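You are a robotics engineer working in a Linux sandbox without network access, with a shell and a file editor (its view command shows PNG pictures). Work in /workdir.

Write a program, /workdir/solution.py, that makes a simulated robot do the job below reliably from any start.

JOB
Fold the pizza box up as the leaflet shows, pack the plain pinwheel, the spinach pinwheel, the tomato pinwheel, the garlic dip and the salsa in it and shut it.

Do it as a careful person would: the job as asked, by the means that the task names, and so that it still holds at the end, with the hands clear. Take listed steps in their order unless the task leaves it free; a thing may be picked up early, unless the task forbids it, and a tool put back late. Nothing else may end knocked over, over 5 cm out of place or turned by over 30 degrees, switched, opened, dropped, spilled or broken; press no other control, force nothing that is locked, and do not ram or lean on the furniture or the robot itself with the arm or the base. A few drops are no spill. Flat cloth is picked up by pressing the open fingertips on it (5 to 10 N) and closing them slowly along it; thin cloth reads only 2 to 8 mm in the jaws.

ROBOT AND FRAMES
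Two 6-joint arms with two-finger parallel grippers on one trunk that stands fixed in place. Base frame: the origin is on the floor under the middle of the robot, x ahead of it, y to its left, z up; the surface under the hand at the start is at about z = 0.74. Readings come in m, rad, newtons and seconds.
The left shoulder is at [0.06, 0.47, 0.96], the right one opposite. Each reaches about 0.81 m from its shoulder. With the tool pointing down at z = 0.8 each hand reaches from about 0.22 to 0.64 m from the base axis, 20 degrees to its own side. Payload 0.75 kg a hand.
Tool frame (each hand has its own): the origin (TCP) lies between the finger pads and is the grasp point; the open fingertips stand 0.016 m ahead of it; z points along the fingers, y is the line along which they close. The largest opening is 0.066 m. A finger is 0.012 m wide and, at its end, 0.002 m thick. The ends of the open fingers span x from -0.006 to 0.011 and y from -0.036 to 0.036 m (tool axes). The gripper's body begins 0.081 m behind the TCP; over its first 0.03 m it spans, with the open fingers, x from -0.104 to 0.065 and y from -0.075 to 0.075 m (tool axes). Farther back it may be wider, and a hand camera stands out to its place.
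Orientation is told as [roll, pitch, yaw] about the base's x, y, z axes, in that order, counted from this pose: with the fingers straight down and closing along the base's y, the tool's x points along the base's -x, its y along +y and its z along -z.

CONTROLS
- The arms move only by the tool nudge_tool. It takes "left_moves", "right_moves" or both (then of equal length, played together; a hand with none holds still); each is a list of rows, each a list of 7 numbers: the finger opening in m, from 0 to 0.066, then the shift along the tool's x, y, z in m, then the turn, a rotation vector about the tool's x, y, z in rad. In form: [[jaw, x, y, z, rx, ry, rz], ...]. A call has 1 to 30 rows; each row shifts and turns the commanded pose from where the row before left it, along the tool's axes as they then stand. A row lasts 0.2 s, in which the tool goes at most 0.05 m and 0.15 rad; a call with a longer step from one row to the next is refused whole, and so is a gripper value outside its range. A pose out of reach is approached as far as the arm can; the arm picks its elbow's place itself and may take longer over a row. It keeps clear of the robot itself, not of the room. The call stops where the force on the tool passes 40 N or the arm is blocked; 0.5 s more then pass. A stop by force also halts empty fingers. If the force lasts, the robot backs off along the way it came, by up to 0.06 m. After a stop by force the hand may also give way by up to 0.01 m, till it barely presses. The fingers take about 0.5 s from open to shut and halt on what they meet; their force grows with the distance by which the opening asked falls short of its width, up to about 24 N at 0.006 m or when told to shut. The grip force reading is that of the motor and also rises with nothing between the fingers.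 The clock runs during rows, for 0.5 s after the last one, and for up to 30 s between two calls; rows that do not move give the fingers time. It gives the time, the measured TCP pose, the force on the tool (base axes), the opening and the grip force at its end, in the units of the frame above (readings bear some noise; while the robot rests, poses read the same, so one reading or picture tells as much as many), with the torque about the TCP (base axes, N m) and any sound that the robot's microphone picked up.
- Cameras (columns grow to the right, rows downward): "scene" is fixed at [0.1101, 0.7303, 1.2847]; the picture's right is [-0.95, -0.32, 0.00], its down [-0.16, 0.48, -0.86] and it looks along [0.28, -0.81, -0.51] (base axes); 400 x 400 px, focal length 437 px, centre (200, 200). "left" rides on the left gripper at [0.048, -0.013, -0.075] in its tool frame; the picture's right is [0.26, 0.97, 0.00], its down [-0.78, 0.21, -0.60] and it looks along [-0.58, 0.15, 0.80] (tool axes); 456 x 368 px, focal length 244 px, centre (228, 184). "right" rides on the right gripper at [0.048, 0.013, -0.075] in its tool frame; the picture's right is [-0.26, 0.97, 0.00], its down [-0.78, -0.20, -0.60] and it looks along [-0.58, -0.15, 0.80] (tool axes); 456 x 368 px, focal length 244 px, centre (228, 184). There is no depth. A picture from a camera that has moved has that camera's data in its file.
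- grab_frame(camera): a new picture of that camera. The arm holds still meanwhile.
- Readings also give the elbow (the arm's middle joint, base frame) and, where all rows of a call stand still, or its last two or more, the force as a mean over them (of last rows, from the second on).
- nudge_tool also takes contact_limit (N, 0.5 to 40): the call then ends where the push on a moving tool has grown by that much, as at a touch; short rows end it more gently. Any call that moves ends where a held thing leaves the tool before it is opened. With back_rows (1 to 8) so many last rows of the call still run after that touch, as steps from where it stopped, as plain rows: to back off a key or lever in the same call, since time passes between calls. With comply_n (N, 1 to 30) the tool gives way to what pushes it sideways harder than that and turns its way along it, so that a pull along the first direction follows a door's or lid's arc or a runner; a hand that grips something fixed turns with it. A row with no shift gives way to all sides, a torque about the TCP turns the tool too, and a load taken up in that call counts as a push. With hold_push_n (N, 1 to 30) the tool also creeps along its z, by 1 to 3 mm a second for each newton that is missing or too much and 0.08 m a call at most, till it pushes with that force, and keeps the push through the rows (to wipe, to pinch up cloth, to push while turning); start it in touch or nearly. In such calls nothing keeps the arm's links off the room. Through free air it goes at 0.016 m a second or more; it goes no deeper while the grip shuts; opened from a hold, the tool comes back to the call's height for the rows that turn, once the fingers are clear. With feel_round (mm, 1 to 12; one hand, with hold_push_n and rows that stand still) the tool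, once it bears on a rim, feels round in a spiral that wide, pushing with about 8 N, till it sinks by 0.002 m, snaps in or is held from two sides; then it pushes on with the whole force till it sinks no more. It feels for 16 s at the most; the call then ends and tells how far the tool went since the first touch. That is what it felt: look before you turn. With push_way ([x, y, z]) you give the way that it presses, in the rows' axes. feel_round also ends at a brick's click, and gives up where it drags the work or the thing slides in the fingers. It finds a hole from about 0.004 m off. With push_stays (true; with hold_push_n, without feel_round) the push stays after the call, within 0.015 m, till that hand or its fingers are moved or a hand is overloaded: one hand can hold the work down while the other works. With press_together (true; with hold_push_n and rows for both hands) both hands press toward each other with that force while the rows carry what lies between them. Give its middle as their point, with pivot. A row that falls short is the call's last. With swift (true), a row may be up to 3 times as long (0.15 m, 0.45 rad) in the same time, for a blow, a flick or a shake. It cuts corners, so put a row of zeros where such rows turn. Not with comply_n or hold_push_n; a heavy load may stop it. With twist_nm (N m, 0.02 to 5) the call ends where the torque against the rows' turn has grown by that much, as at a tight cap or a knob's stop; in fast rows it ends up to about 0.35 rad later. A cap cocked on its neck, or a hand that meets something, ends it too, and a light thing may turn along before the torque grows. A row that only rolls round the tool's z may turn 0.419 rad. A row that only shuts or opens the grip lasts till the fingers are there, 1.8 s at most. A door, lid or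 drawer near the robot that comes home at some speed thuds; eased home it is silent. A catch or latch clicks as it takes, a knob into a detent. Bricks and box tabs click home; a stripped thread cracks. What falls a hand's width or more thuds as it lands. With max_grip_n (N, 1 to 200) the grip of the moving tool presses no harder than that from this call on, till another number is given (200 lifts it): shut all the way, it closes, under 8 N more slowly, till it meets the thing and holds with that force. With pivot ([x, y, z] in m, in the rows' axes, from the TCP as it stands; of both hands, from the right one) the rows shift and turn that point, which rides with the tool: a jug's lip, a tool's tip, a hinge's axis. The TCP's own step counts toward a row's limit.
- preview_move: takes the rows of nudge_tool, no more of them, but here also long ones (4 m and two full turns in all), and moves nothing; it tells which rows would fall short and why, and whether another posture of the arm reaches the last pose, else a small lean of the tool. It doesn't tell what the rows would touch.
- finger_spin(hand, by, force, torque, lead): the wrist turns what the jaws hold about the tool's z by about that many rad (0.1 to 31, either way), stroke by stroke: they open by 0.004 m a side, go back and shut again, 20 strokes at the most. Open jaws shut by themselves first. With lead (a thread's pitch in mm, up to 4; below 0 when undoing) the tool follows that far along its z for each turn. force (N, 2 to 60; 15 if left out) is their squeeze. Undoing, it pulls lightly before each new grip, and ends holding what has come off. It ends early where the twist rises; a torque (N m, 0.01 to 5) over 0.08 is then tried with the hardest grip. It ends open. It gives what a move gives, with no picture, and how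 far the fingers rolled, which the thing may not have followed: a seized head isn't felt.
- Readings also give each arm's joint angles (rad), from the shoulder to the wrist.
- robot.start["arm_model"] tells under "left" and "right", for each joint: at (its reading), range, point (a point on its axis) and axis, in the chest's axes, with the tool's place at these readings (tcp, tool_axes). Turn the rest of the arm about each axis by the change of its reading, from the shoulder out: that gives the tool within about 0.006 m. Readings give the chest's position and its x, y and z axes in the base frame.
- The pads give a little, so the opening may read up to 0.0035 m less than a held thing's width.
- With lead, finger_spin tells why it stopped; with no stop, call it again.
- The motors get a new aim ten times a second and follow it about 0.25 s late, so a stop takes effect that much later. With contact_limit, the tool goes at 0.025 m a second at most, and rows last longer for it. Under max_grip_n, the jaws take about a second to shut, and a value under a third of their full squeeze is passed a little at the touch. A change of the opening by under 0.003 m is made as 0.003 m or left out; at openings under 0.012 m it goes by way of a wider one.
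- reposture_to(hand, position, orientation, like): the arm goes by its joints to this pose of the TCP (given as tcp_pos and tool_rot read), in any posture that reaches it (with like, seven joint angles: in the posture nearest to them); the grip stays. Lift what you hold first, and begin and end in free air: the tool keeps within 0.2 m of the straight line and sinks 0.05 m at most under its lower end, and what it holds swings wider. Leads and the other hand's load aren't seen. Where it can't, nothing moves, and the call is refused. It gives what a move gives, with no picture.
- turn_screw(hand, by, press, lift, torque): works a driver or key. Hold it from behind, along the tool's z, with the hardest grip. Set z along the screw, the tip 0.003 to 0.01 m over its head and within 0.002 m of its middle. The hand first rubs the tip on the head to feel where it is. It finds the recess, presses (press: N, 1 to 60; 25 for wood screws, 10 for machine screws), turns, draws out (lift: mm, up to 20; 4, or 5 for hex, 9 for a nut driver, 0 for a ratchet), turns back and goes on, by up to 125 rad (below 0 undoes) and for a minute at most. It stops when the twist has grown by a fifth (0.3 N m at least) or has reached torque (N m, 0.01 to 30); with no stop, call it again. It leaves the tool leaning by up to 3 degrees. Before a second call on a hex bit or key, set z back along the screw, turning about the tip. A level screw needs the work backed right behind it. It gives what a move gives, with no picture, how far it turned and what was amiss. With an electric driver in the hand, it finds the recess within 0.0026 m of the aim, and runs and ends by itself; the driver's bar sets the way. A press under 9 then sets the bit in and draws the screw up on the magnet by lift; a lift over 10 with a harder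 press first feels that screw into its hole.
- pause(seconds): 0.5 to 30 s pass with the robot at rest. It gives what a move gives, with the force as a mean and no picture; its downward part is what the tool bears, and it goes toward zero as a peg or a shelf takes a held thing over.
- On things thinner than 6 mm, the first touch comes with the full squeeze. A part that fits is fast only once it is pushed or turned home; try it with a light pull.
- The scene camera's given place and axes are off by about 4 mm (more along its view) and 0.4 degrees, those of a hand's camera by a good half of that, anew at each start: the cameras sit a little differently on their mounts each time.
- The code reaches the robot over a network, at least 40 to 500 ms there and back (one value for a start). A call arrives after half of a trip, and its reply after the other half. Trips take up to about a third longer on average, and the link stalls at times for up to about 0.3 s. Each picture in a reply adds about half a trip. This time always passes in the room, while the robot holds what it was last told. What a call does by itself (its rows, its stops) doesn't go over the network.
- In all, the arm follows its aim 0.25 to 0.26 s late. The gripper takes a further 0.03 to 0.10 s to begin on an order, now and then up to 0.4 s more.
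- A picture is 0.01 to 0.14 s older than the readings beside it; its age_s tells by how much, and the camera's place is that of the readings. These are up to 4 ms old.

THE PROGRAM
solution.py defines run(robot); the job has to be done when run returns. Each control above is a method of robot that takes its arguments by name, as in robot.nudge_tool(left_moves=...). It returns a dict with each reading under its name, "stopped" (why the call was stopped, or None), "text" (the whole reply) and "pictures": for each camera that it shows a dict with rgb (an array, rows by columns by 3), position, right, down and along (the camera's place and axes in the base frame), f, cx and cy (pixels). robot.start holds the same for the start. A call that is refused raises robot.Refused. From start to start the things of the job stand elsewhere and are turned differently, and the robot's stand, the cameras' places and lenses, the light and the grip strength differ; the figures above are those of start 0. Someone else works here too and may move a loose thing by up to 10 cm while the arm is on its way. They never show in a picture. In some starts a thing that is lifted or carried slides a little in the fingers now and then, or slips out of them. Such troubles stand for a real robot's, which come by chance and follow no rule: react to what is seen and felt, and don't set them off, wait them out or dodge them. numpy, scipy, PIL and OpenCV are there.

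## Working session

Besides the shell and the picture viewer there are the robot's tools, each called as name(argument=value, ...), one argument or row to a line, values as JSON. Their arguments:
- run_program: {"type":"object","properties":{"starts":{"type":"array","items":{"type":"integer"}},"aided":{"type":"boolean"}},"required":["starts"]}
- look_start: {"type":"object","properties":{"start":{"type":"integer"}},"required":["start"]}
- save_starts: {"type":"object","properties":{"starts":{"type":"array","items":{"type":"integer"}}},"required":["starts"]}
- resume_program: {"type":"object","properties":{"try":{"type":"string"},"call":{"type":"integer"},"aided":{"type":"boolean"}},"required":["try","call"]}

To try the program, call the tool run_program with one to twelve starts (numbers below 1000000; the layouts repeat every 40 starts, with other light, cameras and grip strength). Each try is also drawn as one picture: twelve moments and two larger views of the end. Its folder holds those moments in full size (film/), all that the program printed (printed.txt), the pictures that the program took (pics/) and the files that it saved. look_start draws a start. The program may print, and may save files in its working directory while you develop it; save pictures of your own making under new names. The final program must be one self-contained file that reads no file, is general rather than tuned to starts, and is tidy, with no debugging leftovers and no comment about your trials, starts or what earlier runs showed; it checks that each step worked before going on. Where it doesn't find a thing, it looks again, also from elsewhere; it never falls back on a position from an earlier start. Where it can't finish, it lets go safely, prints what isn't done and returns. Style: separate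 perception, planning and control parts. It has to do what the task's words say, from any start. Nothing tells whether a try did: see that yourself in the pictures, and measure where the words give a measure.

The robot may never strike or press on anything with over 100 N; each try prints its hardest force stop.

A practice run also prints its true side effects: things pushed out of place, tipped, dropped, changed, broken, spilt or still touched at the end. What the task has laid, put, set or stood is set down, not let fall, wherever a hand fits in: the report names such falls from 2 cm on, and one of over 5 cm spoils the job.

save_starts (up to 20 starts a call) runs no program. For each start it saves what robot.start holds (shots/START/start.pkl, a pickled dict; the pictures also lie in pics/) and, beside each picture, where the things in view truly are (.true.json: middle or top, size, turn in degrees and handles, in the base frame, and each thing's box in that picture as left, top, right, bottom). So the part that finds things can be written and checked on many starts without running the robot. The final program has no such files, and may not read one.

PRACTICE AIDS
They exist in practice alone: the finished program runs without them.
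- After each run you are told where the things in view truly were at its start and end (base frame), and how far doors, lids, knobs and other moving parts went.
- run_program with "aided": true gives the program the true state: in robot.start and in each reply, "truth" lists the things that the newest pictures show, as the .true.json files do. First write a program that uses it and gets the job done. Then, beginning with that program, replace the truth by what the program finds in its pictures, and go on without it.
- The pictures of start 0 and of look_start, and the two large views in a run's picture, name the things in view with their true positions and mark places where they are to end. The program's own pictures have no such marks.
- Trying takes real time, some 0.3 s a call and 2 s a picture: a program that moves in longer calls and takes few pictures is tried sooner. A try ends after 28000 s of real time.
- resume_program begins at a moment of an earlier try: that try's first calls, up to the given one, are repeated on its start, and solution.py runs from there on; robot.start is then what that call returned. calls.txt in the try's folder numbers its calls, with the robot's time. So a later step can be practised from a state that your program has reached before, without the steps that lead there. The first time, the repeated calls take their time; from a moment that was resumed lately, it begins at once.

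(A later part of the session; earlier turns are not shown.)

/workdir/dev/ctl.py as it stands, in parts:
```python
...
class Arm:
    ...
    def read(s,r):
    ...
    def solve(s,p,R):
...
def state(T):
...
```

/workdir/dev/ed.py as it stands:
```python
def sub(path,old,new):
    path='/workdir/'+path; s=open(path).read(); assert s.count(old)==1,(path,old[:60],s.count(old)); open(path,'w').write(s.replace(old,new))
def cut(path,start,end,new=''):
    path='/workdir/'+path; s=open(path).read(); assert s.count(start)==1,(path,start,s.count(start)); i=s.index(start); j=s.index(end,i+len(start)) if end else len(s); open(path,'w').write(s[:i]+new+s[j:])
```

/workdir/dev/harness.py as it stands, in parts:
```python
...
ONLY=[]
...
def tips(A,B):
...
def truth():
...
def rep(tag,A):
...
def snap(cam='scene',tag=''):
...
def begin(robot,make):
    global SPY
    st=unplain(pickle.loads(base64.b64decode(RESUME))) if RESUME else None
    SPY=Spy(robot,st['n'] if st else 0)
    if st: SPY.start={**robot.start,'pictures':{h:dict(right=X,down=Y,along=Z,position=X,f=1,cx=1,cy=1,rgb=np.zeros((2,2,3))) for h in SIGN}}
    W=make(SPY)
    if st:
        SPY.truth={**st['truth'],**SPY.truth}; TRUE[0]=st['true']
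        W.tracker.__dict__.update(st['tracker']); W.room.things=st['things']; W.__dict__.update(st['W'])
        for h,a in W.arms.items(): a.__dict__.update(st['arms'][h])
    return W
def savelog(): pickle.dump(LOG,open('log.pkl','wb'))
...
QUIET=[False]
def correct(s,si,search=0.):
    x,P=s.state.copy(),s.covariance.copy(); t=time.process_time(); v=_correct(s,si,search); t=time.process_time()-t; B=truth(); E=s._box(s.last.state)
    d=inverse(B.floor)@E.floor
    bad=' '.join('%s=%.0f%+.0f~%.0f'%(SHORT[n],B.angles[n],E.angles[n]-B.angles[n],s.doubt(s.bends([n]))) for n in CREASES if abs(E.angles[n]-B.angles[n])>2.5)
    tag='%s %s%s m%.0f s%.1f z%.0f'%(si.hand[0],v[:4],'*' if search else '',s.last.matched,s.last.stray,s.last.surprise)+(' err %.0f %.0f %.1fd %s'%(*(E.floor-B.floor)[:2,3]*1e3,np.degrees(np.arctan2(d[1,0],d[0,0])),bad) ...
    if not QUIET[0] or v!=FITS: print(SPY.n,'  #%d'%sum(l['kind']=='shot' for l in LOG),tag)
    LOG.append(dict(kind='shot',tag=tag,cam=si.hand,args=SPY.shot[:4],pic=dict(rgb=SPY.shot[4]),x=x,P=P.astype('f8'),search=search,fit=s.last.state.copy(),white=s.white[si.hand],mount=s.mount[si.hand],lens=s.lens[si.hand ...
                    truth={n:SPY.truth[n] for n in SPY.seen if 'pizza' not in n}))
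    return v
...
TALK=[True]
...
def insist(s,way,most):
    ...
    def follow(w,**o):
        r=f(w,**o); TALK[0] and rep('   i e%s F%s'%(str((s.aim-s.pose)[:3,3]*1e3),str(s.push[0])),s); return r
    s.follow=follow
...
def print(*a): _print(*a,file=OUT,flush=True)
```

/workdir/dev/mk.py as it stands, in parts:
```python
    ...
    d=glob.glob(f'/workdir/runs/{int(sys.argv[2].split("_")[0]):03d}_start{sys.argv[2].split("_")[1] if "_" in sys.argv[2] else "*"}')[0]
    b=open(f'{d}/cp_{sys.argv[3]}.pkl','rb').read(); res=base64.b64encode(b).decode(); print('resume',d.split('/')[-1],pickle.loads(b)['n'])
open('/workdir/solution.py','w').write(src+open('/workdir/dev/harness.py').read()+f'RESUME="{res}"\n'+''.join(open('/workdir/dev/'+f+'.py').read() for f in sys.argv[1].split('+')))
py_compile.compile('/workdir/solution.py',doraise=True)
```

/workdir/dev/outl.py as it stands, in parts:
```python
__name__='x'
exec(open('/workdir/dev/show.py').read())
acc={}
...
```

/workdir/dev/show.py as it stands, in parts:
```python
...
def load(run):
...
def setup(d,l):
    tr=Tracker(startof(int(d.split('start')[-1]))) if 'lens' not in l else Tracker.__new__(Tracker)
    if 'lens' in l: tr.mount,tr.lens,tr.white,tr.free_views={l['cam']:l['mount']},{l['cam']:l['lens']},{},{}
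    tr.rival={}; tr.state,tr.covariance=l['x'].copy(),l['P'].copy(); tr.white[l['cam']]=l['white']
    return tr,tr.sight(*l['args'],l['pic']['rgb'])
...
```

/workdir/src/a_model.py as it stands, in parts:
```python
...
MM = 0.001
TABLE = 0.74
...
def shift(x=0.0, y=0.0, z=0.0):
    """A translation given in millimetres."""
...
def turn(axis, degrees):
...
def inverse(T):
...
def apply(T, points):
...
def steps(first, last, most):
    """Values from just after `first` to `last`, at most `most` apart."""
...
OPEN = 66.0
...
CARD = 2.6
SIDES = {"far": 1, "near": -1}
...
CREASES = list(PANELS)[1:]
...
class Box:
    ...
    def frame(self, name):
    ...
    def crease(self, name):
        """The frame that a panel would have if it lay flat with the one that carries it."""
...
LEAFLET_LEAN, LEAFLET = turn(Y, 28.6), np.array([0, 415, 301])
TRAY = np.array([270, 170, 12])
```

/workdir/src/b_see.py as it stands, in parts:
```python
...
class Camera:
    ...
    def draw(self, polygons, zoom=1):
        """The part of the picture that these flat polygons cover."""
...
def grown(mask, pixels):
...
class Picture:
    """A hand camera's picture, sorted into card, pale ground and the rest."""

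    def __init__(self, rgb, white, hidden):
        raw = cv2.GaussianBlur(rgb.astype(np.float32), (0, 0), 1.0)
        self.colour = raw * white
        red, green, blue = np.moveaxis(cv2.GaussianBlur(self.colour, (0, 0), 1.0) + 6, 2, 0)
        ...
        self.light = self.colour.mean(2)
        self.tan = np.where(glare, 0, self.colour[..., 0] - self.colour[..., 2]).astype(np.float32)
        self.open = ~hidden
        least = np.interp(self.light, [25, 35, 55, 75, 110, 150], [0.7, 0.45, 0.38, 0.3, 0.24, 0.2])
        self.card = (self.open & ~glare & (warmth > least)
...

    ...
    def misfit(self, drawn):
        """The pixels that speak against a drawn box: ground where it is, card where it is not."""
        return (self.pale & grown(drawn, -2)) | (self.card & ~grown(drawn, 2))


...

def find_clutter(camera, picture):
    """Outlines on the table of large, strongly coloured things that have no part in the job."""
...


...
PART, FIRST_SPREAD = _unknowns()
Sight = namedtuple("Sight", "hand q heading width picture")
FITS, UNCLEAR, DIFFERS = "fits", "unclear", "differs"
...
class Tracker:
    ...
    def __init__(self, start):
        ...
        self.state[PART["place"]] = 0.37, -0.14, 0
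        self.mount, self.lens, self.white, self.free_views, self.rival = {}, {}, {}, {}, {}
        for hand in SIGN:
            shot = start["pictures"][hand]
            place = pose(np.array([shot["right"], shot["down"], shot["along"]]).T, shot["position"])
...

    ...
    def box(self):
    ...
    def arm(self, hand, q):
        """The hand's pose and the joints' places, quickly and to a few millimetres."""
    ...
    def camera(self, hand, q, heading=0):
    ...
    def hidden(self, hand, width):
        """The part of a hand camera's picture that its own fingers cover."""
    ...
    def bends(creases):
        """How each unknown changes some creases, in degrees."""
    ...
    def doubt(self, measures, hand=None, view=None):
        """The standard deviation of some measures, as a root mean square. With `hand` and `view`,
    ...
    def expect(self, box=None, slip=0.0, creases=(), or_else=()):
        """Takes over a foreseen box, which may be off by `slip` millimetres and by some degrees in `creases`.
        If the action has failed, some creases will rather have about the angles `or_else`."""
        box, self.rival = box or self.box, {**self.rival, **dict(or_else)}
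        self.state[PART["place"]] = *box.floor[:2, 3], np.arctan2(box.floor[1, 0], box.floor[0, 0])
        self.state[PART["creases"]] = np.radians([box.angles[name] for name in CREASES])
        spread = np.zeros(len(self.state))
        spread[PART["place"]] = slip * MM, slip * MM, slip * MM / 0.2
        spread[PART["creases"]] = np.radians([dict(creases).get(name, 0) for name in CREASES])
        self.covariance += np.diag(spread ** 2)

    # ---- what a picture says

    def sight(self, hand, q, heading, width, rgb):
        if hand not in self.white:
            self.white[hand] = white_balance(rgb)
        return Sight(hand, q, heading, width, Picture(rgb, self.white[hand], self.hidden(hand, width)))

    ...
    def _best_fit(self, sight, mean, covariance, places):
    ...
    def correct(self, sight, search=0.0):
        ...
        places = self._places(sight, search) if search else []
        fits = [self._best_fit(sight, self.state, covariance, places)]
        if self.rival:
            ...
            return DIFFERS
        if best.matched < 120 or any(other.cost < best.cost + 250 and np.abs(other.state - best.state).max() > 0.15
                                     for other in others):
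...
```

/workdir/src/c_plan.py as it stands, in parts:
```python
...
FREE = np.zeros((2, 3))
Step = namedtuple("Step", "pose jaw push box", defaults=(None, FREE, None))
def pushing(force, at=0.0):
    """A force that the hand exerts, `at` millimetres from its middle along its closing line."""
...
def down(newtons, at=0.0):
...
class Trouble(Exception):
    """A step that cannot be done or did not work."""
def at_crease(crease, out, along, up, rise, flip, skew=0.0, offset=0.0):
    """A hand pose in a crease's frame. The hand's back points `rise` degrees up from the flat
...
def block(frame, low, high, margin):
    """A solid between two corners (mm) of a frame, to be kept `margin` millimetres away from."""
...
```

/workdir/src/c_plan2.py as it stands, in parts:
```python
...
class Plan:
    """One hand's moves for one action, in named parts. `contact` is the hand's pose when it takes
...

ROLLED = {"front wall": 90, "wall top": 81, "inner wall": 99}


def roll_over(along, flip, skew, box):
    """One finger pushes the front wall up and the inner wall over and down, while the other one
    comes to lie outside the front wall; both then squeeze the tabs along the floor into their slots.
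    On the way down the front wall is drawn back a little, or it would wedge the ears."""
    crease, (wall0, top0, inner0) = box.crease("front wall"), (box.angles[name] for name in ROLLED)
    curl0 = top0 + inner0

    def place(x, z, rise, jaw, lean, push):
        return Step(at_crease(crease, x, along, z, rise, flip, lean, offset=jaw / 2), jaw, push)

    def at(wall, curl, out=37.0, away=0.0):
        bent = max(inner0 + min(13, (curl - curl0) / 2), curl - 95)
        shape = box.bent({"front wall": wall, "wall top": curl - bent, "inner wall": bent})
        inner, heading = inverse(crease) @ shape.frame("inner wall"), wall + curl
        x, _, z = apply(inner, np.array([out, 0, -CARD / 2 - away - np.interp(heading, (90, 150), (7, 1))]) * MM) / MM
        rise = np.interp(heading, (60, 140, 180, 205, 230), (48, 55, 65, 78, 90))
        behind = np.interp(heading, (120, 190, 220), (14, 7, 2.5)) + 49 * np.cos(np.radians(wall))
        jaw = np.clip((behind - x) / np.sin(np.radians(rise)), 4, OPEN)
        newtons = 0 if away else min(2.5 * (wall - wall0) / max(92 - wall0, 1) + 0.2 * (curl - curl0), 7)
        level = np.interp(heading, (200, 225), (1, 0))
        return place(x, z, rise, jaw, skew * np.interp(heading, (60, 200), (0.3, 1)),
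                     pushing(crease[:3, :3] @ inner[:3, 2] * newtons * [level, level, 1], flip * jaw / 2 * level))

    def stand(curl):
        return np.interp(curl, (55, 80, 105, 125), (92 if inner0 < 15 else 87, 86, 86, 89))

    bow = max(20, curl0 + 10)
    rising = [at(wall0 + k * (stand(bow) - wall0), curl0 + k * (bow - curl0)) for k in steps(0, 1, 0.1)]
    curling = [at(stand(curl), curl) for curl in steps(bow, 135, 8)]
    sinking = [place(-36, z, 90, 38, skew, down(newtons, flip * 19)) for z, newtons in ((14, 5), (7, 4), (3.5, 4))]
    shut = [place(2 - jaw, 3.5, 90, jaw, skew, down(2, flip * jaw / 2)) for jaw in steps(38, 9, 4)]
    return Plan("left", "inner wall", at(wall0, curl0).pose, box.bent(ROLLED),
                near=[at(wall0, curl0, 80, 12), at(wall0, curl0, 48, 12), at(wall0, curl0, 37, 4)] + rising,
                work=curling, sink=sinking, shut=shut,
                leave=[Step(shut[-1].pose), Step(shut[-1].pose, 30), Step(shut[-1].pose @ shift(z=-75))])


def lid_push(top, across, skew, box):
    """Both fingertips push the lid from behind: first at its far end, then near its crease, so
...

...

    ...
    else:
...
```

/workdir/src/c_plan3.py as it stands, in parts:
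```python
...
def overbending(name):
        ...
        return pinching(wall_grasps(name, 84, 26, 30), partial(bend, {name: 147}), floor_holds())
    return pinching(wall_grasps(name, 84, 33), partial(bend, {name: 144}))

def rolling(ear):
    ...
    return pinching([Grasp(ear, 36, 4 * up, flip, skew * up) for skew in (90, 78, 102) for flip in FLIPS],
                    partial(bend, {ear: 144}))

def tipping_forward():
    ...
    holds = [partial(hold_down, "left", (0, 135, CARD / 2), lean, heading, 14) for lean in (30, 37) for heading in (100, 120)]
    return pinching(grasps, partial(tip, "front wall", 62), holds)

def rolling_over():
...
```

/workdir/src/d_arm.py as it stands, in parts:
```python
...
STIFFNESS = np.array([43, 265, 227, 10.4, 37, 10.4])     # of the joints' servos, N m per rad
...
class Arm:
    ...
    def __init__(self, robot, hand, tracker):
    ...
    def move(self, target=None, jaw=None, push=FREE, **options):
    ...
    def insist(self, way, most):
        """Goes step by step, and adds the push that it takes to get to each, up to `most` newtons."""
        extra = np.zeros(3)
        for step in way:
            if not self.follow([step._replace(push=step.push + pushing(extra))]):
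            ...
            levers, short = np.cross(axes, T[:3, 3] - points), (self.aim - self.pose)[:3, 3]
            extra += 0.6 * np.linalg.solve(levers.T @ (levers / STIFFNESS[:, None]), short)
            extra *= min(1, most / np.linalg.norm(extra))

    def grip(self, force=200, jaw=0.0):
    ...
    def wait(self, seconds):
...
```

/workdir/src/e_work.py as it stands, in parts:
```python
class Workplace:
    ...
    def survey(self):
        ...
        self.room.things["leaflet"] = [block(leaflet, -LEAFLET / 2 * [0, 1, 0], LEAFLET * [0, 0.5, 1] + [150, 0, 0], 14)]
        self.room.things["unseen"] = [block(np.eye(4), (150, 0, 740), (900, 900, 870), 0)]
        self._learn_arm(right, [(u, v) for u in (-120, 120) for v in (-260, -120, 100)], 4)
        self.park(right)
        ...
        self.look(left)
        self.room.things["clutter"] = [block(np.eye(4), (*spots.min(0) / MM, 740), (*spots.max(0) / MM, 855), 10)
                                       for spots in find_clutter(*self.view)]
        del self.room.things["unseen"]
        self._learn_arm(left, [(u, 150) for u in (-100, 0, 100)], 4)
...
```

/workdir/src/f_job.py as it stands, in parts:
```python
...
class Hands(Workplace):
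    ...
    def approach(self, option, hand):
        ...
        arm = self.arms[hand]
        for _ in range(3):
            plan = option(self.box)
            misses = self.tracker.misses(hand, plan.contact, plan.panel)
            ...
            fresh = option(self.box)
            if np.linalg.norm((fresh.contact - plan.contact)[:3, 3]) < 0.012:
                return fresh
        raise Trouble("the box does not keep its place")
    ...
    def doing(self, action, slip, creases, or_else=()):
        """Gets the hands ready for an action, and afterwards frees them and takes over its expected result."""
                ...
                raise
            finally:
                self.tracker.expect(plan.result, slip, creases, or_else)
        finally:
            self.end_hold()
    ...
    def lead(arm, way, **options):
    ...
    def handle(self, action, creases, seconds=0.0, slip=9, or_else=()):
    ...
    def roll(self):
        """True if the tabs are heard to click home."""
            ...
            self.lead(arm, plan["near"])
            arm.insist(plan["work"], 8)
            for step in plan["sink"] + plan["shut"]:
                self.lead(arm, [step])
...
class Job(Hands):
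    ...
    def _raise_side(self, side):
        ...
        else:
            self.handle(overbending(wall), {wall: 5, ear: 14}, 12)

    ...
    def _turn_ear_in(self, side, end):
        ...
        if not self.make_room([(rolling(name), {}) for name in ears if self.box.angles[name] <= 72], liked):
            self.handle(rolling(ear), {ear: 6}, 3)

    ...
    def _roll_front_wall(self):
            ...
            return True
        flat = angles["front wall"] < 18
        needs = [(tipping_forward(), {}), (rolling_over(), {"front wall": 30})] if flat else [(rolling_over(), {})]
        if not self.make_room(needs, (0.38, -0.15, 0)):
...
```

View /workdir/tmp/m.png

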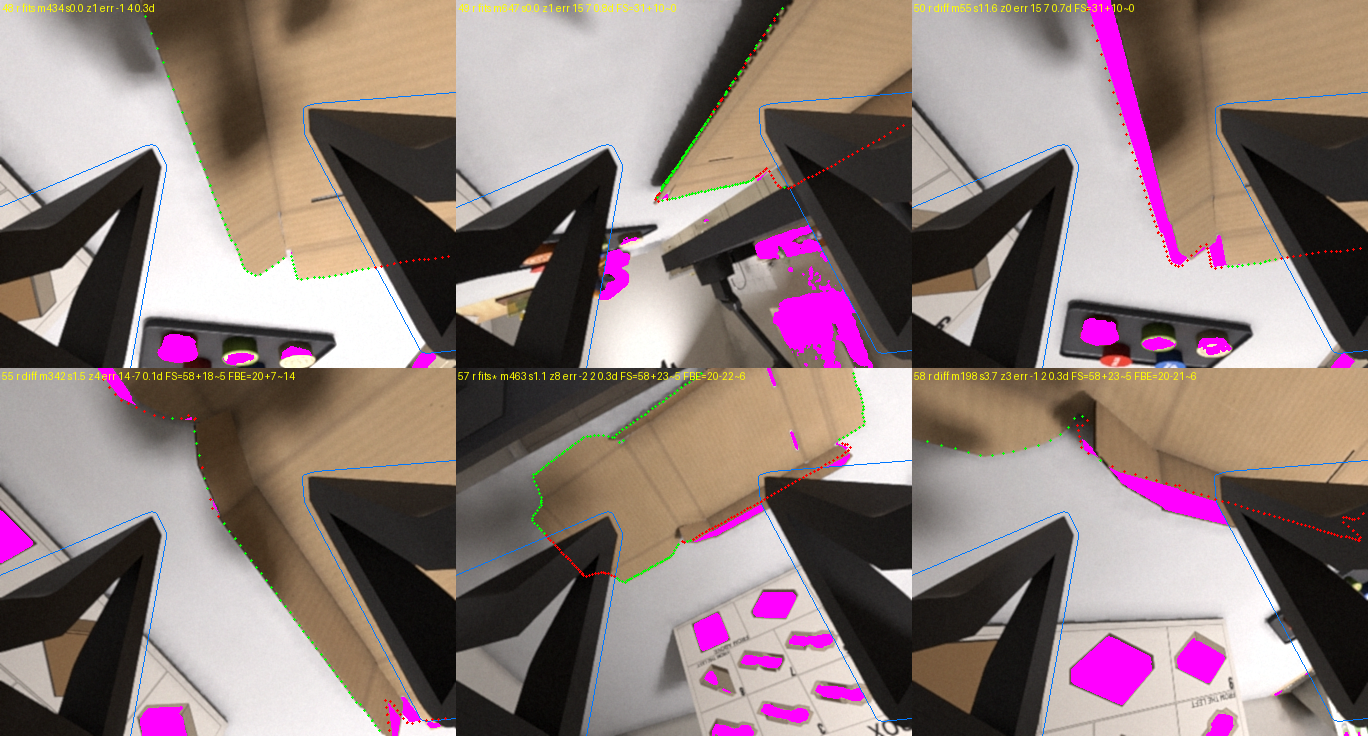

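```bash
cd /workdir && cat > tmp/e.py <<'EOF'
exec(open('/workdir/dev/ed.py').read())
B='src/b_see.py'
sub(B,'''    def __init__(self, rgb, white, hidden):
''','''    def __init__(self, rgb, white, hidden, plain):
''')
sub(B,'''        self.open = ~hidden
''','''        self.open, self.plain = ~hidden, plain
''')
sub(B,'''        """The pixels that speak against a drawn box: ground where it is, card where it is not."""
        return (self.pale & grown(drawn, -2)) | (self.card & ~grown(drawn, 2))''',
'''        """The pixels that speak against a drawn box: ground where it is, card on the plain table where it is not."""
        return (self.pale & grown(drawn, -2)) | (self.card & self.plain & ~grown(drawn, 2))''')
sub(B,'''        self.mount, self.lens, self.white, self.free_views, self.rival = {}, {}, {}, {}, {}
''','''        self.mount, self.lens, self.white, self.free_views, self.rival = {}, {}, {}, {}, {}
        self.lookalikes = []
''')
sub(B,'''        return Sight(hand, q, heading, width, Picture(rgb, self.white[hand], self.hidden(hand, width)))''',
'''        camera = self.camera(hand, q, heading)
        table = np.array([(0.1, -0.9, TABLE), (0.9, -0.9, TABLE), (0.9, 0.7, TABLE), (0.1, 0.7, TABLE)])
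        plain = (camera.draw([table]) > 0) & ~grown(camera.draw(self.lookalikes), 6)
        return Sight(hand, q, heading, width, Picture(rgb, self.white[hand], self.hidden(hand, width), plain))''')
cut(B,'''        box, self.rival = box or self.box''','''    # ---- what a picture says''','''        box, self.rival = box or self.box, {**self.rival, **dict(or_else)}
        self.state[PART["place"]] = *box.floor[:2, 3], np.arctan2(box.floor[1, 0], box.floor[0, 0])
        self.state[PART["creases"]] = np.radians([box.angles[name] for name in CREASES])
        self.covariance += self._slack(slip, 1.8, creases)

    def _slack(self, slip, bent, creases=()):
        """A covariance for the box's place, for some creases, and for all other creases that are bent."""
        angles, spread = self.box.angles, np.zeros(len(self.state))
        spread[PART["place"]] = slip * MM, slip * MM, slip * MM / 0.2
        spread[PART["creases"]] = np.radians([dict(creases).get(name, bent * (abs(angles[name]) > 8)) for name in CREASES])
        return np.diag(spread ** 2)

''')
cut(B,'''        fits = [self._best_fit(sight, self.state, covariance, places)]''','''        if best.matched < 120''','''        means = [(self.state, covariance)]
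        if self.rival:
            chosen = np.radians(self.bends(self.rival))
            means.append((self.state + chosen.T @ (np.radians(list(self.rival.values())) - chosen @ self.state),
                          covariance + chosen.T @ chosen * np.radians(12) ** 2))
        for slack in (0, self._slack(8, 7)):
            best, *others = sorted((self._best_fit(sight, mean, spread + slack, places) for mean, spread in means),
                                   key=lambda fit: fit.cost)
            self.last = best
            if best.stray < 1.5 and best.surprise < 45:
                break
        else:
            return DIFFERS
''')
sub(B,'''def find_clutter(''','''def faces(frame, low, high):
    """The faces of a block between two corners (mm) of a frame."""
    corners = apply(frame, np.array(list(itertools.product(*zip(low, high)))) * MM)
    return list(corners[[[0, 1, 3, 2], [4, 5, 7, 6], [0, 1, 5, 4], [2, 3, 7, 6], [0, 2, 6, 4], [1, 3, 7, 5]]])


def find_clutter(''')
E='src/e_work.py'
sub(E,'''        self.room.things["unseen"] = [block(np.eye(4), (150, 0, 740), (900, 900, 870), 0)]
''','''        self.tracker.lookalikes += faces(leaflet, -LEAFLET / 2 * [0, 1, 0], LEAFLET * [0, 0.5, 1])
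        self.room.things["unseen"] = [block(np.eye(4), (150, 0, 740), (900, 900, 870), 0)]
''')
cut(E,'''        self.room.things["clutter"] =''','''        del self.room.things''','''        clutter = [(np.eye(4), (*spots.min(0) / MM, 740), (*spots.max(0) / MM, 855)) for spots in find_clutter(*self.view)]
        self.room.things["clutter"] = [block(*heap, 10) for heap in clutter]
        for thing in clutter + [(self.tray, -TRAY / 2 * [0.85, 0.8, 0], TRAY / 2 * [0.85, 0.8, 4])]:
            self.tracker.lookalikes += faces(*thing)
''')
J='src/f_job.py'
sub(J,'''            if np.linalg.norm((fresh.contact - plan.contact)[:3, 3]) < 0.012:
                return fresh''','''            sure = self.tracker.doubt(misses) < 2.5 + attempt
            if sure and np.linalg.norm((fresh.contact - plan.contact)[:3, 3]) < 0.012:
                return fresh''')
sub(J,'''        for _ in range(3):
            plan = option(self.box)''','''        for attempt in range(3):
            plan = option(self.box)''')
sub(J,'''            finally:
                self.tracker.expect(plan.result, slip, creases, or_else)''','''            finally:
                unchanged = {name: angle for name, angle in self.box.angles.items() if abs(plan.result.angles[name] - angle) > 22}
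                self.tracker.expect(plan.result, slip, creases, or_else or unchanged)''')
sub(J,'''self.handle(overbending(wall), {wall: 5, ear: 14}, 12)''','''self.handle(overbending(wall), {wall: 5, ear: 14, side + " front ear": 5}, 12)''')
sub(J,'''self.handle(rolling(ear), {ear: 6}, 3)''','''self.handle(rolling(ear), {ear: 6}, 10 if end == "front" else 4)''')
sub(J,'''        flat = angles["front wall"] < 18''','''        flat = angles["front wall"] < 14''')
sub(J,'''(rolling_over(), {"front wall": 30})''','''(rolling_over(), {"front wall": 25})''')
sub(J,'''            arm.insist(plan["work"], 8)
''','''            arm.insist(plan["work"], 6)
            if arm.insist(plan["press"], 14)[2] < -6:
                raise Trouble("the ears do not give way")
            arm.insist(plan["curl"], 8)
''')
sub('src/d_arm.py','''up to `most` newtons."""
        extra = np.zeros(3)''','''up to `most` newtons.
        Tells how far it has fallen short of the last one, in millimetres."""
        extra = short = np.zeros(3)''')
sub('src/d_arm.py','''            extra += 0.6 * np.linalg.solve(levers.T @ (levers / STIFFNESS[:, None]), short)
            extra *= min(1, most / np.linalg.norm(extra))
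''','''            extra = extra + 0.6 * np.linalg.solve(levers.T @ (levers / STIFFNESS[:, None]), short)
            extra *= min(1, most / np.linalg.norm(extra))
        return short / MM
''')
sub('src/d_arm.py','''        extra = short = np.zeros(3)''','''        extra, short = self.extra, np.zeros(3)''') if 0 else None
C='src/c_plan3.py'
sub(C,'partial(bend, {name: 144}))','partial(bend, {name: 146}))')
sub(C,'partial(bend, {ear: 144}))','partial(bend, {ear: 147}))')
sub(C,'partial(tip, "front wall", 62)','partial(tip, "front wall", 52)')
P='src/c_plan2.py'
cut(P,'ROLLED = {','def lid_push','''ROLLED = {"front wall": 90, "wall top": 81, "inner wall": 99}


def roll_over(along, flip, skew, box):
    """One finger pushes the front wall up and the inner wall over, presses close to the crease till
    the ears have drawn the sides upright, and takes the inner wall down. The other finger has come to
    lie outside the front wall by then, and both squeeze the tabs along the floor into their slots."""
    crease, (wall0, top0, inner0) = box.crease("front wall"), (box.angles[name] for name in ROLLED)
    curl0 = top0 + inner0

    def place(x, z, rise, jaw, lean, push):
        return Step(at_crease(crease, x, along, z, rise, flip, lean, offset=jaw / 2), jaw, push)

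    def at(wall, curl, out, newtons=0.0, away=0.0):
        bent = max(inner0 + min(13, (curl - curl0) / 2), curl - 95)
        shape = box.bent({"front wall": wall, "wall top": curl - bent, "inner wall": bent})
        inner, heading = inverse(crease) @ shape.frame("inner wall"), wall + curl
        x, _, z = apply(inner, np.array([out, 0, -CARD / 2 - away - np.interp(heading, (90, 150), (7, 2))]) * MM) / MM
        rise = np.interp(heading, (60, 140, 180, 205, 230), (48, 55, 68, 78, 90))
        behind = np.interp(heading, (120, 190, 220), (14, 9, 2.5)) + 49 * np.cos(np.radians(wall))
        jaw = np.clip((behind - x) / np.sin(np.radians(rise)), 4, OPEN)
        level = np.interp(heading, (150, 165, 200, 225), (1, 0, 0.5, 0))
        return place(x, z, rise, jaw, skew * np.interp(heading, (60, 200), (0.3, 1)),
                     pushing(crease[:3, :3] @ inner[:3, 2] * newtons * [level, level, 1], flip * jaw / 2))

    bow = max(20, curl0 + 10)
    rising = [at(wall0 + k * (91 - wall0), curl0 + k * (bow - curl0), 37, 5 * k * k) for k in steps(0, 1, 0.1)]
    sinking = [place(-36, z, 90, 38, skew, down(newtons, flip * 19)) for z, newtons in ((14, 5), (7, 4), (3.5, 4))]
    shut = [place(2 - jaw, 3.5, 90, jaw, skew, down(2, flip * jaw / 2)) for jaw in steps(38, 9, 4)]
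    return Plan("left", "inner wall", at(wall0, curl0, 37).pose, box.bent({**ROLLED, **UPRIGHT}),
                near=[at(wall0, curl0, out, 0, away) for out, away in ((80, 12), (48, 12), (37, 4))] + rising,
                work=[at(91, curl, 37, 5) for curl in steps(bow, max(bow, 62), 11)],
                press=[at(*mark) for mark in ((89, 70, 31, 7), (88, 78, 25, 9), (88, 86, 20, 11), (88, 94, 17, 13),
                                              (88, 100, 16, 15), (89, 104, 16, 15), (89, 104, 16, 15))],
                curl=[at(*mark) for mark in ((89, 108, 22, 11), (89, 114, 28, 9), (89, 122, 33, 8), (89, 135, 37, 7))],
                sink=sinking, shut=shut,
                leave=[Step(shut[-1].pose), Step(shut[-1].pose, 30), Step(shut[-1].pose @ shift(z=-75))])


''')
sub(P,'''"inner wall": 99}
''','''"inner wall": 99}
UPRIGHT = {f"{side} {part}": 89.5 for side in SIDES for part in ("side", "front ear")}
''')
# dev: resume anywhere
sub('dev/mk.py','''    b=open(f'{d}/cp_{sys.argv[3]}.pkl','rb').read();''','''    b=open(f'{d}/cp_{sys.argv[3]}.pkl','rb').read()
    if len(sys.argv)>4:
        st=pickle.loads(b); n=st['n']=int(sys.argv[4]); L=[l for l in pickle.load(open(d+'/log.pkl','rb')) if 'x' in l and l['n']>n][0]
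        st['tracker'].update(state=L['x'],covariance=L['P'],rival={}); st['arms']={h:{} for h in st['arms']}; st['true']=('Box',L['floor'],L['angles']); b=pickle.dumps(st)
   ''')
sub('dev/show.py',"tr.rival={};","tr.rival={}; tr.lookalikes=l.get('alike',[]);")
sub('dev/harness.py',"search=search,fit=","search=search,alike=s.lookalikes,rival=rv,fit=")
sub('dev/harness.py',"x,P=s.state.copy(),s.covariance.copy();","x,P,rv=s.state.copy(),s.covariance.copy(),dict(s.rival);")
EOF
python3 tmp/e.py && cat > dev/h8.py <<'EOF'
def run(robot):
    W=begin(robot,Job); QUIET[0]=True; TALK[0]=True; LIMIT[0]=SPY.t+150; ONLY[:]=["FW","WT","IW","FS","FFE","NS","NFE"]
    try:
        W.tracker.covariance+=W.tracker._slack(2,3); snap()
        print(W.roll()); snap(); rep('end',W.right)
    except (Trouble,Enough) as t: print('TROUBLE',repr(t))
    finally: savelog()
EOF
sed -i "s/rep('   i e%s F%s'%(str((s.aim-s.pose)\[:3,3\]\*1e3),str(s.push\[0\])),s)/rep('   i e%.0f,%.0f,%.0f F%.0f,%.0f,%.0f'%(*(s.aim-s.pose)[:3,3]*1e3,*s.push[0]),s)/" dev/harness.py && python3 dev/mk.py h8 50_0 b 241 && sed -n '236,243p' runs/050_start0/calls.txt | cut -c1-120
```

```text
resume 050_start0 241
236 581.9 s nudge_tool
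237 583.3 s nudge_tool
238 587.9 s nudge_tool
239 588.0 s grab_frame
240 590.2 s nudge_tool
241 590.3 s grab_frame
242 593.3 s nudge_tool
243 593.4 s grab_frame
```

resume_program(
  try="050_start0",
  call=241,
  aided=true,
)

```text
start 0: the program ran to its end; ended at 594 s after 4 calls; force stops 0; side effects: none; picture: runs/051_start0/film.png
truly, at the start (base frame, m): pizza box middle [0.331, -0.102, 0.741], turned -175.0 degrees; plain pinwheel middle [0.568, 0.243, 0.754], turned -93.0 degrees; pizza box inside top [0.331, -0.103, 0.743], turned -175.0 degrees; spinach pinwheel middle [0.483, 0.247, 0.754], turned -23.0 degrees; tomato pinwheel middle [0.399, 0.252, 0.754], turned 47.0 degrees; garlic dip middle [0.524, 0.163, 0.754], turned 87.0 degrees; salsa middle [0.434, 0.168, 0.754], turned 87.0 degrees; pizza box front wall middle [0.321, 0.024, 0.741], turned to -0.0 degrees (shut 90.0, open 0.0); pizza box right side middle [0.211, -0.111, 0.741], turned to 0.0 degrees (shut 90.0, open 0.0); pizza box right front ear middle [0.2, 0.016, 0.741], turned to -0.0 degrees (shut 90.0, open 0.0); pizza box wall top middle [0.319, 0.052, 0.741], turned to -0.0 degrees (shut 90.0, open 0.0); pizza box inner wall middle [0.317, 0.079, 0.741], turned to 0.0 degrees (shut 90.0, open 0.0); pizza box left side middle [0.452, -0.092, 0.741], turned to 0.0 degrees (shut 90.0, open 0.0); pizza box left front ear middle [0.442, 0.035, 0.741], turned to -0.0 degrees (shut 90.0, open 0.0); pizza box back wall middle [0.341, -0.228, 0.741], turned to -0.0 degrees (shut 90.0, open 0.0); pizza box right back ear middle [0.221, -0.237, 0.741], turned to 0.0 degrees (shut 90.0, open 0.0)
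truly, at the end (base frame, m): pizza box middle [0.389, -0.159, 0.742], turned 179.0 degrees; plain pinwheel middle [0.569, 0.244, 0.754], turned -93.0 degrees; pizza box inside top [0.389, -0.161, 0.743], turned 179.0 degrees; spinach pinwheel middle [0.484, 0.249, 0.754], turned -23.0 degrees; tomato pinwheel middle [0.399, 0.253, 0.754], turned 47.0 degrees; garlic dip middle [0.524, 0.164, 0.754], turned 87.0 degrees; salsa middle [0.434, 0.169, 0.754], turned 87.0 degrees; pizza box left side middle [0.49, -0.161, 0.766], turned to 79.0 degrees (shut 90.0, open 0.0); pizza box left back ear middle [0.489, -0.287, 0.765], turned to -2.5 degrees (shut 90.0, open 0.0); pizza box back wall middle [0.387, -0.286, 0.741], turned to -0.0 degrees (shut 90.0, open 0.0); pizza box right side middle [0.289, -0.158, 0.766], turned to 81.0 degrees (shut 90.0, open 0.0); pizza box left front ear middle [0.464, -0.056, 0.771], turned to 77.1 degrees (shut 90.0, open 0.0); pizza box right back ear middle [0.285, -0.284, 0.765], turned to -2.7 degrees (shut 90.0, open 0.0); pizza box front wall middle [0.391, -0.037, 0.755], turned to 32.4 degrees (shut 90.0, open 0.0); pizza box right front ear middle [0.319, -0.055, 0.77], turned to 79.9 degrees (shut 90.0, open 0.0); pizza box wall top middle [0.391, -0.013, 0.77], turned to 0.5 degrees (shut 90.0, open 0.0)
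truly, parts that move: pizza box front wall turns from 90 (shut) to 0 (open) degrees: -0 at the start, -0 to 61.3 on the way, 32.4 at the end; pizza box right side turns from 90 (shut) to 0 (open) degrees: 0 at the start, -0.1 to 141.5 on the way, 81 at the end; pizza box right front ear turns from 90 (shut) to 0 (open) degrees: -0 at the start, -11.5 to 141.9 on the way, 79.9 at the end; pizza box wall top turns from 90 (shut) to 0 (open) degrees: -0 at the start, -0 to 0.5 on the way, 0.5 at the end; pizza box inner wall turns from 90 (shut) to 0 (open) degrees: 0 at the start, 0 to 0.6 on the way, 0.4 at the end; pizza box left side turns from 90 (shut) to 0 (open) degrees: 0 at the start, -0.1 to 142.5 on the way, 79 at the end; pizza box left front ear turns from 90 (shut) to 0 (open) degrees: -0 at the start, -13.7 to 137.2 on the way, 77.1 at the end; pizza box back wall turns from 90 (shut) to 0 (open) degrees: -0 at the start, -2.9 to 0.8 on the way, -0 at the end
```

```bash
cd /workdir; cat $(ls -d runs/*_start0 | tail -1)/out.txt | sed 's/\[[0-9]* -[0-9]* [-0-9.]*d\] //' | cut -c1-140
```

```text
242 == roll_over[40, -1, 15] hold_down[(30, -35, 1.3), 34, -90, 66.0] spare 11 t=590 
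245   #1 r diff m296 s1.5 z1 err 3 6 1.4d 
TROUBLE Trouble('the box is not where it was')
```

```bash
cd /workdir && python3 dev/show.py 51_0 2 1.3 1 1r
```

```text
(no output)
```

View /workdir/tmp/m.png

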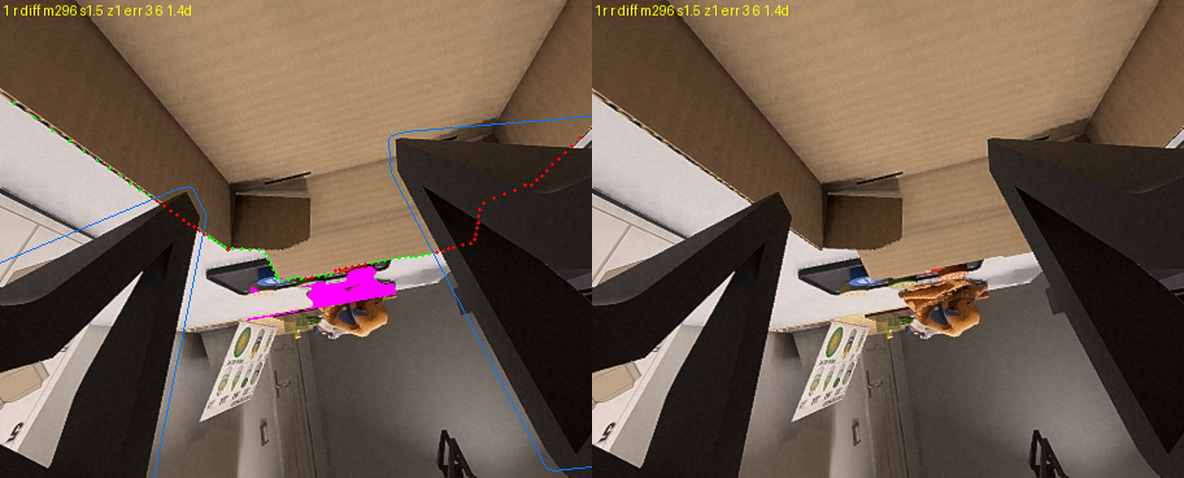

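```bash
cd /workdir && python3 - <<'EOF'
exec(open('/workdir/dev/ed.py').read())
sub('dev/harness.py',"        for h,a in W.arms.items(): a.__dict__","        if not W.tracker.lookalikes: W.tracker.lookalikes=[f for k,t in W.room.things.items() for b in t for f in faces(inverse(b[0]),-b[1]/MM,b[1]/MM)]\n        for h,a in W.arms.items(): a.__dict__")
EOF
python3 dev/mk.py h8 50_0 b 241; cat > dev/o.sh <<'EOF'
#!/bin/bash
# o.sh [start] : compact out.txt of the newest run
cat $(ls -d /workdir/runs/*_start${1:-*} | tail -1)/out.txt | sed 's/\[[0-9]* -[0-9]* [-0-9.]*d\] //; s/; the commanded.*//; s/handling//' | cut -c1-140
EOF
chmod +x dev/o.sh
```

```text
resume 050_start0 241
```

resume_program(
  try="050_start0",
  call=241,
  aided=true,
)

```text
start 0: the program ran to its end; ended at 643 s after 41 calls; force stops 0; side effects: none; picture: runs/052_start0/film.png
truly, at the start (base frame, m): pizza box middle [0.331, -0.102, 0.741], turned -175.0 degrees; plain pinwheel middle [0.568, 0.243, 0.754], turned -93.0 degrees; pizza box inside top [0.331, -0.103, 0.743], turned -175.0 degrees; spinach pinwheel middle [0.483, 0.247, 0.754], turned -23.0 degrees; tomato pinwheel middle [0.399, 0.252, 0.754], turned 47.0 degrees; garlic dip middle [0.524, 0.163, 0.754], turned 87.0 degrees; salsa middle [0.434, 0.168, 0.754], turned 87.0 degrees; pizza box front wall middle [0.321, 0.024, 0.741], turned to -0.0 degrees (shut 90.0, open 0.0); pizza box right side middle [0.211, -0.111, 0.741], turned to 0.0 degrees (shut 90.0, open 0.0); pizza box right front ear middle [0.2, 0.016, 0.741], turned to -0.0 degrees (shut 90.0, open 0.0); pizza box wall top middle [0.319, 0.052, 0.741], turned to -0.0 degrees (shut 90.0, open 0.0); pizza box inner wall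 middle [0.317, 0.079, 0.741], turned to 0.0 degrees (shut 90.0, open 0.0); pizza box left side middle [0.452, -0.092, 0.741], turned to 0.0 degrees (shut 90.0, open 0.0); pizza box left front ear middle [0.442, 0.035, 0.741], turned to -0.0 degrees (shut 90.0, open 0.0); pizza box back wall middle [0.341, -0.228, 0.741], turned to -0.0 degrees (shut 90.0, open 0.0); pizza box right back ear middle [0.221, -0.237, 0.741], turned to 0.0 degrees (shut 90.0, open 0.0)
truly, at the end (base frame, m): pizza box middle [0.392, -0.158, 0.742], turned 179.0 degrees; plain pinwheel middle [0.569, 0.244, 0.754], turned -93.0 degrees; pizza box inside top [0.392, -0.16, 0.743], turned 179.0 degrees; spinach pinwheel middle [0.484, 0.249, 0.754], turned -23.0 degrees; tomato pinwheel middle [0.399, 0.253, 0.754], turned 47.0 degrees; garlic dip middle [0.524, 0.164, 0.754], turned 87.0 degrees; salsa middle [0.434, 0.169, 0.754], turned 87.0 degrees; pizza box right front ear middle [0.326, -0.058, 0.767], turned to 89.6 degrees (shut 90.0, open 0.0); pizza box wall top middle [0.394, -0.059, 0.792], turned to 69.7 degrees (shut 90.0, open 0.0); pizza box inner wall middle [0.394, -0.063, 0.769], turned to 108.5 degrees (shut 90.0, open 0.0); pizza box front wall middle [0.394, -0.056, 0.766], turned to 89.8 degrees (shut 90.0, open 0.0); pizza box right side middle [0.295, -0.156, 0.766], turned to 89.0 degrees (shut 90.0, open 0.0); pizza box left side middle [0.488, -0.16, 0.766], turned to 89.2 degrees (shut 90.0, open 0.0); pizza box left back ear middle [0.487, -0.286, 0.766], turned to -2.5 degrees (shut 90.0, open 0.0); pizza box left front ear middle [0.461, -0.061, 0.766], turned to 89.6 degrees (shut 90.0, open 0.0); pizza box back wall middle [0.389, -0.284, 0.741], turned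 to -0.0 degrees (shut 90.0, open 0.0)
truly, parts that move: pizza box front wall turns from 90 (shut) to 0 (open) degrees: -0 at the start, -0 to 93.4 on the way, 89.8 at the end; pizza box right side turns from 90 (shut) to 0 (open) degrees: 0 at the start, 0 to 90.7 on the way, 89 at the end; pizza box right front ear turns from 90 (shut) to 0 (open) degrees: -0 at the start, -0 to 109 on the way, 89.6 at the end; pizza box wall top turns from 90 (shut) to 0 (open) degrees: -0 at the start, -0 to 97.1 on the way, 69.7 at the end; pizza box inner wall turns from 90 (shut) to 0 (open) degrees: 0 at the start, 0 to 109.4 on the way, 108.5 at the end; pizza box left side turns from 90 (shut) to 0 (open) degrees: 0 at the start, 0 to 90.5 on the way, 89.2 at the end; pizza box left front ear turns from 90 (shut) to 0 (open) degrees: -0 at the start, -0 to 106.8 on the way, 89.6 at the end; pizza box back wall turns from 90 (shut) to 0 (open) degrees: -0 at the start, -0 to 0.1 on the way, -0 at the end
```

```bash
cd /workdir; dev/o.sh
```

```text
242 == roll_over[40, -1, 15] hold_down[(30, -35, 1.3), 34, -90, 66.0] spare 11 t=590 
246    . r w65.8 g0 (68 -17 9.1) (3 -22 7.2) FW=32 FS=79 FFE=77 NS=81 NFE=80
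251    . l w28.1 g0 (-50 94 93.9) (-50 116 76.5) FW=91 WT=10 IW=9 FS=78 FFE=94 NS=80 NFE=94
252    i e10,7,-2 F0,-4,-3 l w38.2 g0 (-48 85 93.7) (-48 116 70.4) FW=93 WT=14 IW=12 FS=78 FFE=103 NS=80 NFE=105
253    i e8,2,-1 F0,-2,-3 l w46.3 g1 (-45 83 87.9) (-45 120 60.9) FW=93 WT=20 IW=13 FS=78 FFE=105 NS=80 NFE=108
254    i e6,2,1 F2,-4,-6 l w53.6 g0 (-43 76 80.0) (-43 120 50.1) FW=93 WT=32 IW=13 FS=78 FFE=107 NS=80 NFE=109
255    i e-0,-2,3 F2,-2,-6 l w56.7 g1 (-37 74 71.0) (-38 123 42.5) FW=93 WT=46 IW=13 FS=78 FFE=105 NS=80 NFE=108
256    i e-0,1,1 F0,-1,-7 l w51.5 g2 (-37 77 67.6) (-38 122 43.0) FW=93 WT=50 IW=12 FS=79 FFE=105 NS=80 NFE=106
257    i e1,-1,0 F-0,1,-8 l w45.8 g3 (-38 83 62.5) (-39 124 42.5) FW=92 WT=55 IW=12 FS=80 FFE=106 NS=80 NFE=106
258    i e2,1,1 F-0,0,-11 l w41.1 g3 (-39 85 56.8) (-39 123 40.7) FW=87 WT=75 IW=12 FS=85 FFE=102 NS=85 NFE=103
259    i e1,-2,4 F-0,1,-12 l w37.2 g2 (-39 89 50.2) (-39 124 37.5) FW=81 WT=93 IW=13 FS=90 FFE=92 NS=91 NFE=94
260    i e1,-1,1 F-0,2,-13 l w35.6 g4 (-39 89 50.4) (-40 123 39.5) FW=81 WT=93 IW=13 FS=90 FFE=89 NS=91 NFE=91
261    i e1,-2,-0 F0,2,-12 l w34.1 g3 (-39 89 50.4) (-40 122 40.9) FW=81 WT=93 IW=13 FS=90 FFE=89 NS=91 NFE=90
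262    i e1,-2,-0 F1,0,-14 l w33.8 g2 (-39 89 50.3) (-40 122 41.0) FW=81 WT=93 IW=13 FS=90 FFE=89 NS=91 NFE=89
263    i e0,-4,-0 F-0,1,-11 l w38.2 g1 (-37 86 46.7) (-39 123 37.3) FW=82 WT=85 IW=32 FS=90 FFE=90 NS=91 NFE=90
264    i e-1,-4,7 F1,-1,-10 l w41.9 g2 (-36 81 35.2) (-37 122 26.3) FW=86 WT=86 IW=46 FS=90 FFE=89 NS=90 NFE=89
265    i e-0,-3,5 F1,-1,-6 l w41.3 g1 (-37 78 30.2) (-38 119 23.8) FW=88 WT=96 IW=40 FS=90 FFE=90 NS=90 NFE=90
266    i e4,4,-1 F0,-2,-3 l w38.5 g0 (-41 71 27.3) (-42 109 25.0) FW=88 WT=95 IW=38 FS=90 FFE=90 NS=90 NFE=90
267    . l w38.0 g1 (-42 72 11.4) (-43 110 11.4) FW=88 WT=97 IW=50 FS=90 FFE=90 NS=90 NFE=90
268    . l w38.0 g1 (-44 71 5.3) (-44 109 5.2) FW=88 WT=96 IW=49 FS=90 FFE=90 NS=90 NFE=90
269    . l w38.2 g1 (-43 70 5.7) (-44 108 5.5) FW=88 WT=96 IW=48 FS=90 FFE=90 NS=90 NFE=90
270    . l w35.4 g4 (-43 73 5.4) (-44 108 5.0) FW=88 WT=96 IW=52 FS=90 FFE=90 NS=90 NFE=90
   STOP 271 stopped in row 1 (left hand): the held thing left the tool
272    . l w32.0 g0 (-43 79 5.4) (-43 111 5.4) FW=89 WT=97 IW=60 FS=90 FFE=90 NS=90 NFE=90
273    . l w28.3 g4 (-43 80 5.7) (-43 108 5.4) FW=89 WT=97 IW=61 FS=90 FFE=90 NS=90 NFE=90
274    . l w26.3 g12 (-43 82 5.5) (-44 108 5.4) FW=89 WT=95 IW=64 FS=90 FFE=90 NS=90 NFE=90
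275    . l w22.6 g11 (-43 85 6.0) (-43 108 5.8) FW=89 WT=86 IW=79 FS=90 FFE=90 NS=90 NFE=90
276    . l w18.7 g10 (-43 90 5.5) (-44 108 5.4) FW=89 WT=78 IW=91 FS=90 FFE=90 NS=89 NFE=90
277    . l w14.0 g6 (-43 94 5.7) (-44 108 5.5) FW=89 WT=71 IW=103 FS=89 FFE=90 NS=89 NFE=90
278    . l w10.4 g10 (-43 98 5.6) (-43 108 5.5) FW=90 WT=70 IW=109 FS=89 FFE=90 NS=89 NFE=90
280    . l w30.4 g0 (-63 90 72.8) (-63 121 73.1) FW=90 WT=70 IW=108 FS=89 FFE=90 NS=89 NFE=90
False
282 end r w66.0 g0 (74 -39 119.2) (8 -39 117.5) FW=90 WT=70 IW=108 FS=89 FFE=90 NS=89 NFE=90
```

```bash
cd /workdir && cat > dev/h8.py <<'EOF'
def fine(tag,A):
    a=truth().angles; f,w,i=(a[n] for n in ROLLED); r=np.radians
    print(SPY.n,tag,'w%.1f g%.0f'%(A.width,A.squeeze),tips(A,truth()),'%.1f %.1f %.1f'%(f,w,i),'tab v%.2f z%.2f'%(101.6+48.9*np.cos(r(f))+6.9*np.cos(r(f+w))+50.1*np.cos(r(f+w+i)),1.3+48.9*np.sin(r(f))+6.9*np.sin(r(f+w))+50.1*np.sin(r(f+w+i))),'ears',a['far front ear'],a['near front ear'],A.clicks)
def run(robot):
    W=begin(robot,Job); QUIET[0]=True; TALK[0]=False; LIMIT[0]=SPY.t+150; ONLY[:]=["FW","WT","IW","FS","FFE","NS","NFE"]
    try:
        W.tracker.covariance+=W.tracker._slack(2,3); snap()
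        with W.doing(rolling_over(), 4, {"front wall": 1.5}) as (A, plan):
            W.lead(A, plan["near"]); A.insist(plan["work"], 6); A.insist(plan["press"], 14); A.insist(plan["curl"], 8)
            for step in plan["sink"] + plan["shut"]: W.lead(A, [step])
            fine('shut',A); A.grip(); fine('grip',A); A.wait(2); fine('wait',A)
            T=A.aim; c=W.box.crease('front wall')@shift(-5,0,4)
            for nm,P,F in (('lift',shift(z=3)@T,down(-5)),('lift',shift(z=8)@T,down(-8)),('back',T,down(2)),('turn',c@turn(Y,6)@inverse(c)@T,FREE),('turn-',c@turn(Y,-6)@inverse(c)@T,FREE),('back',T,FREE)):
                if A.clicks: break
                A.move(P,push=F); fine(nm,A)
            A.move(jaw=24); fine('open',A); up=shift(z=56)@T; A.move(up); A.move(up,0)
            for n in (0,8,16,24): A.move(shift(z=48)@T,push=down(n)); fine('top %d'%n,A)
            A.move(up); fine('off',A); plan.parts['leave']=[Step(shift(z=30)@up)]
    except (Trouble,Enough) as t: print('TROUBLE',repr(t))
    finally: savelog()
EOF
python3 dev/mk.py h8 50_0 b 241
```

```text
resume 050_start0 241
```

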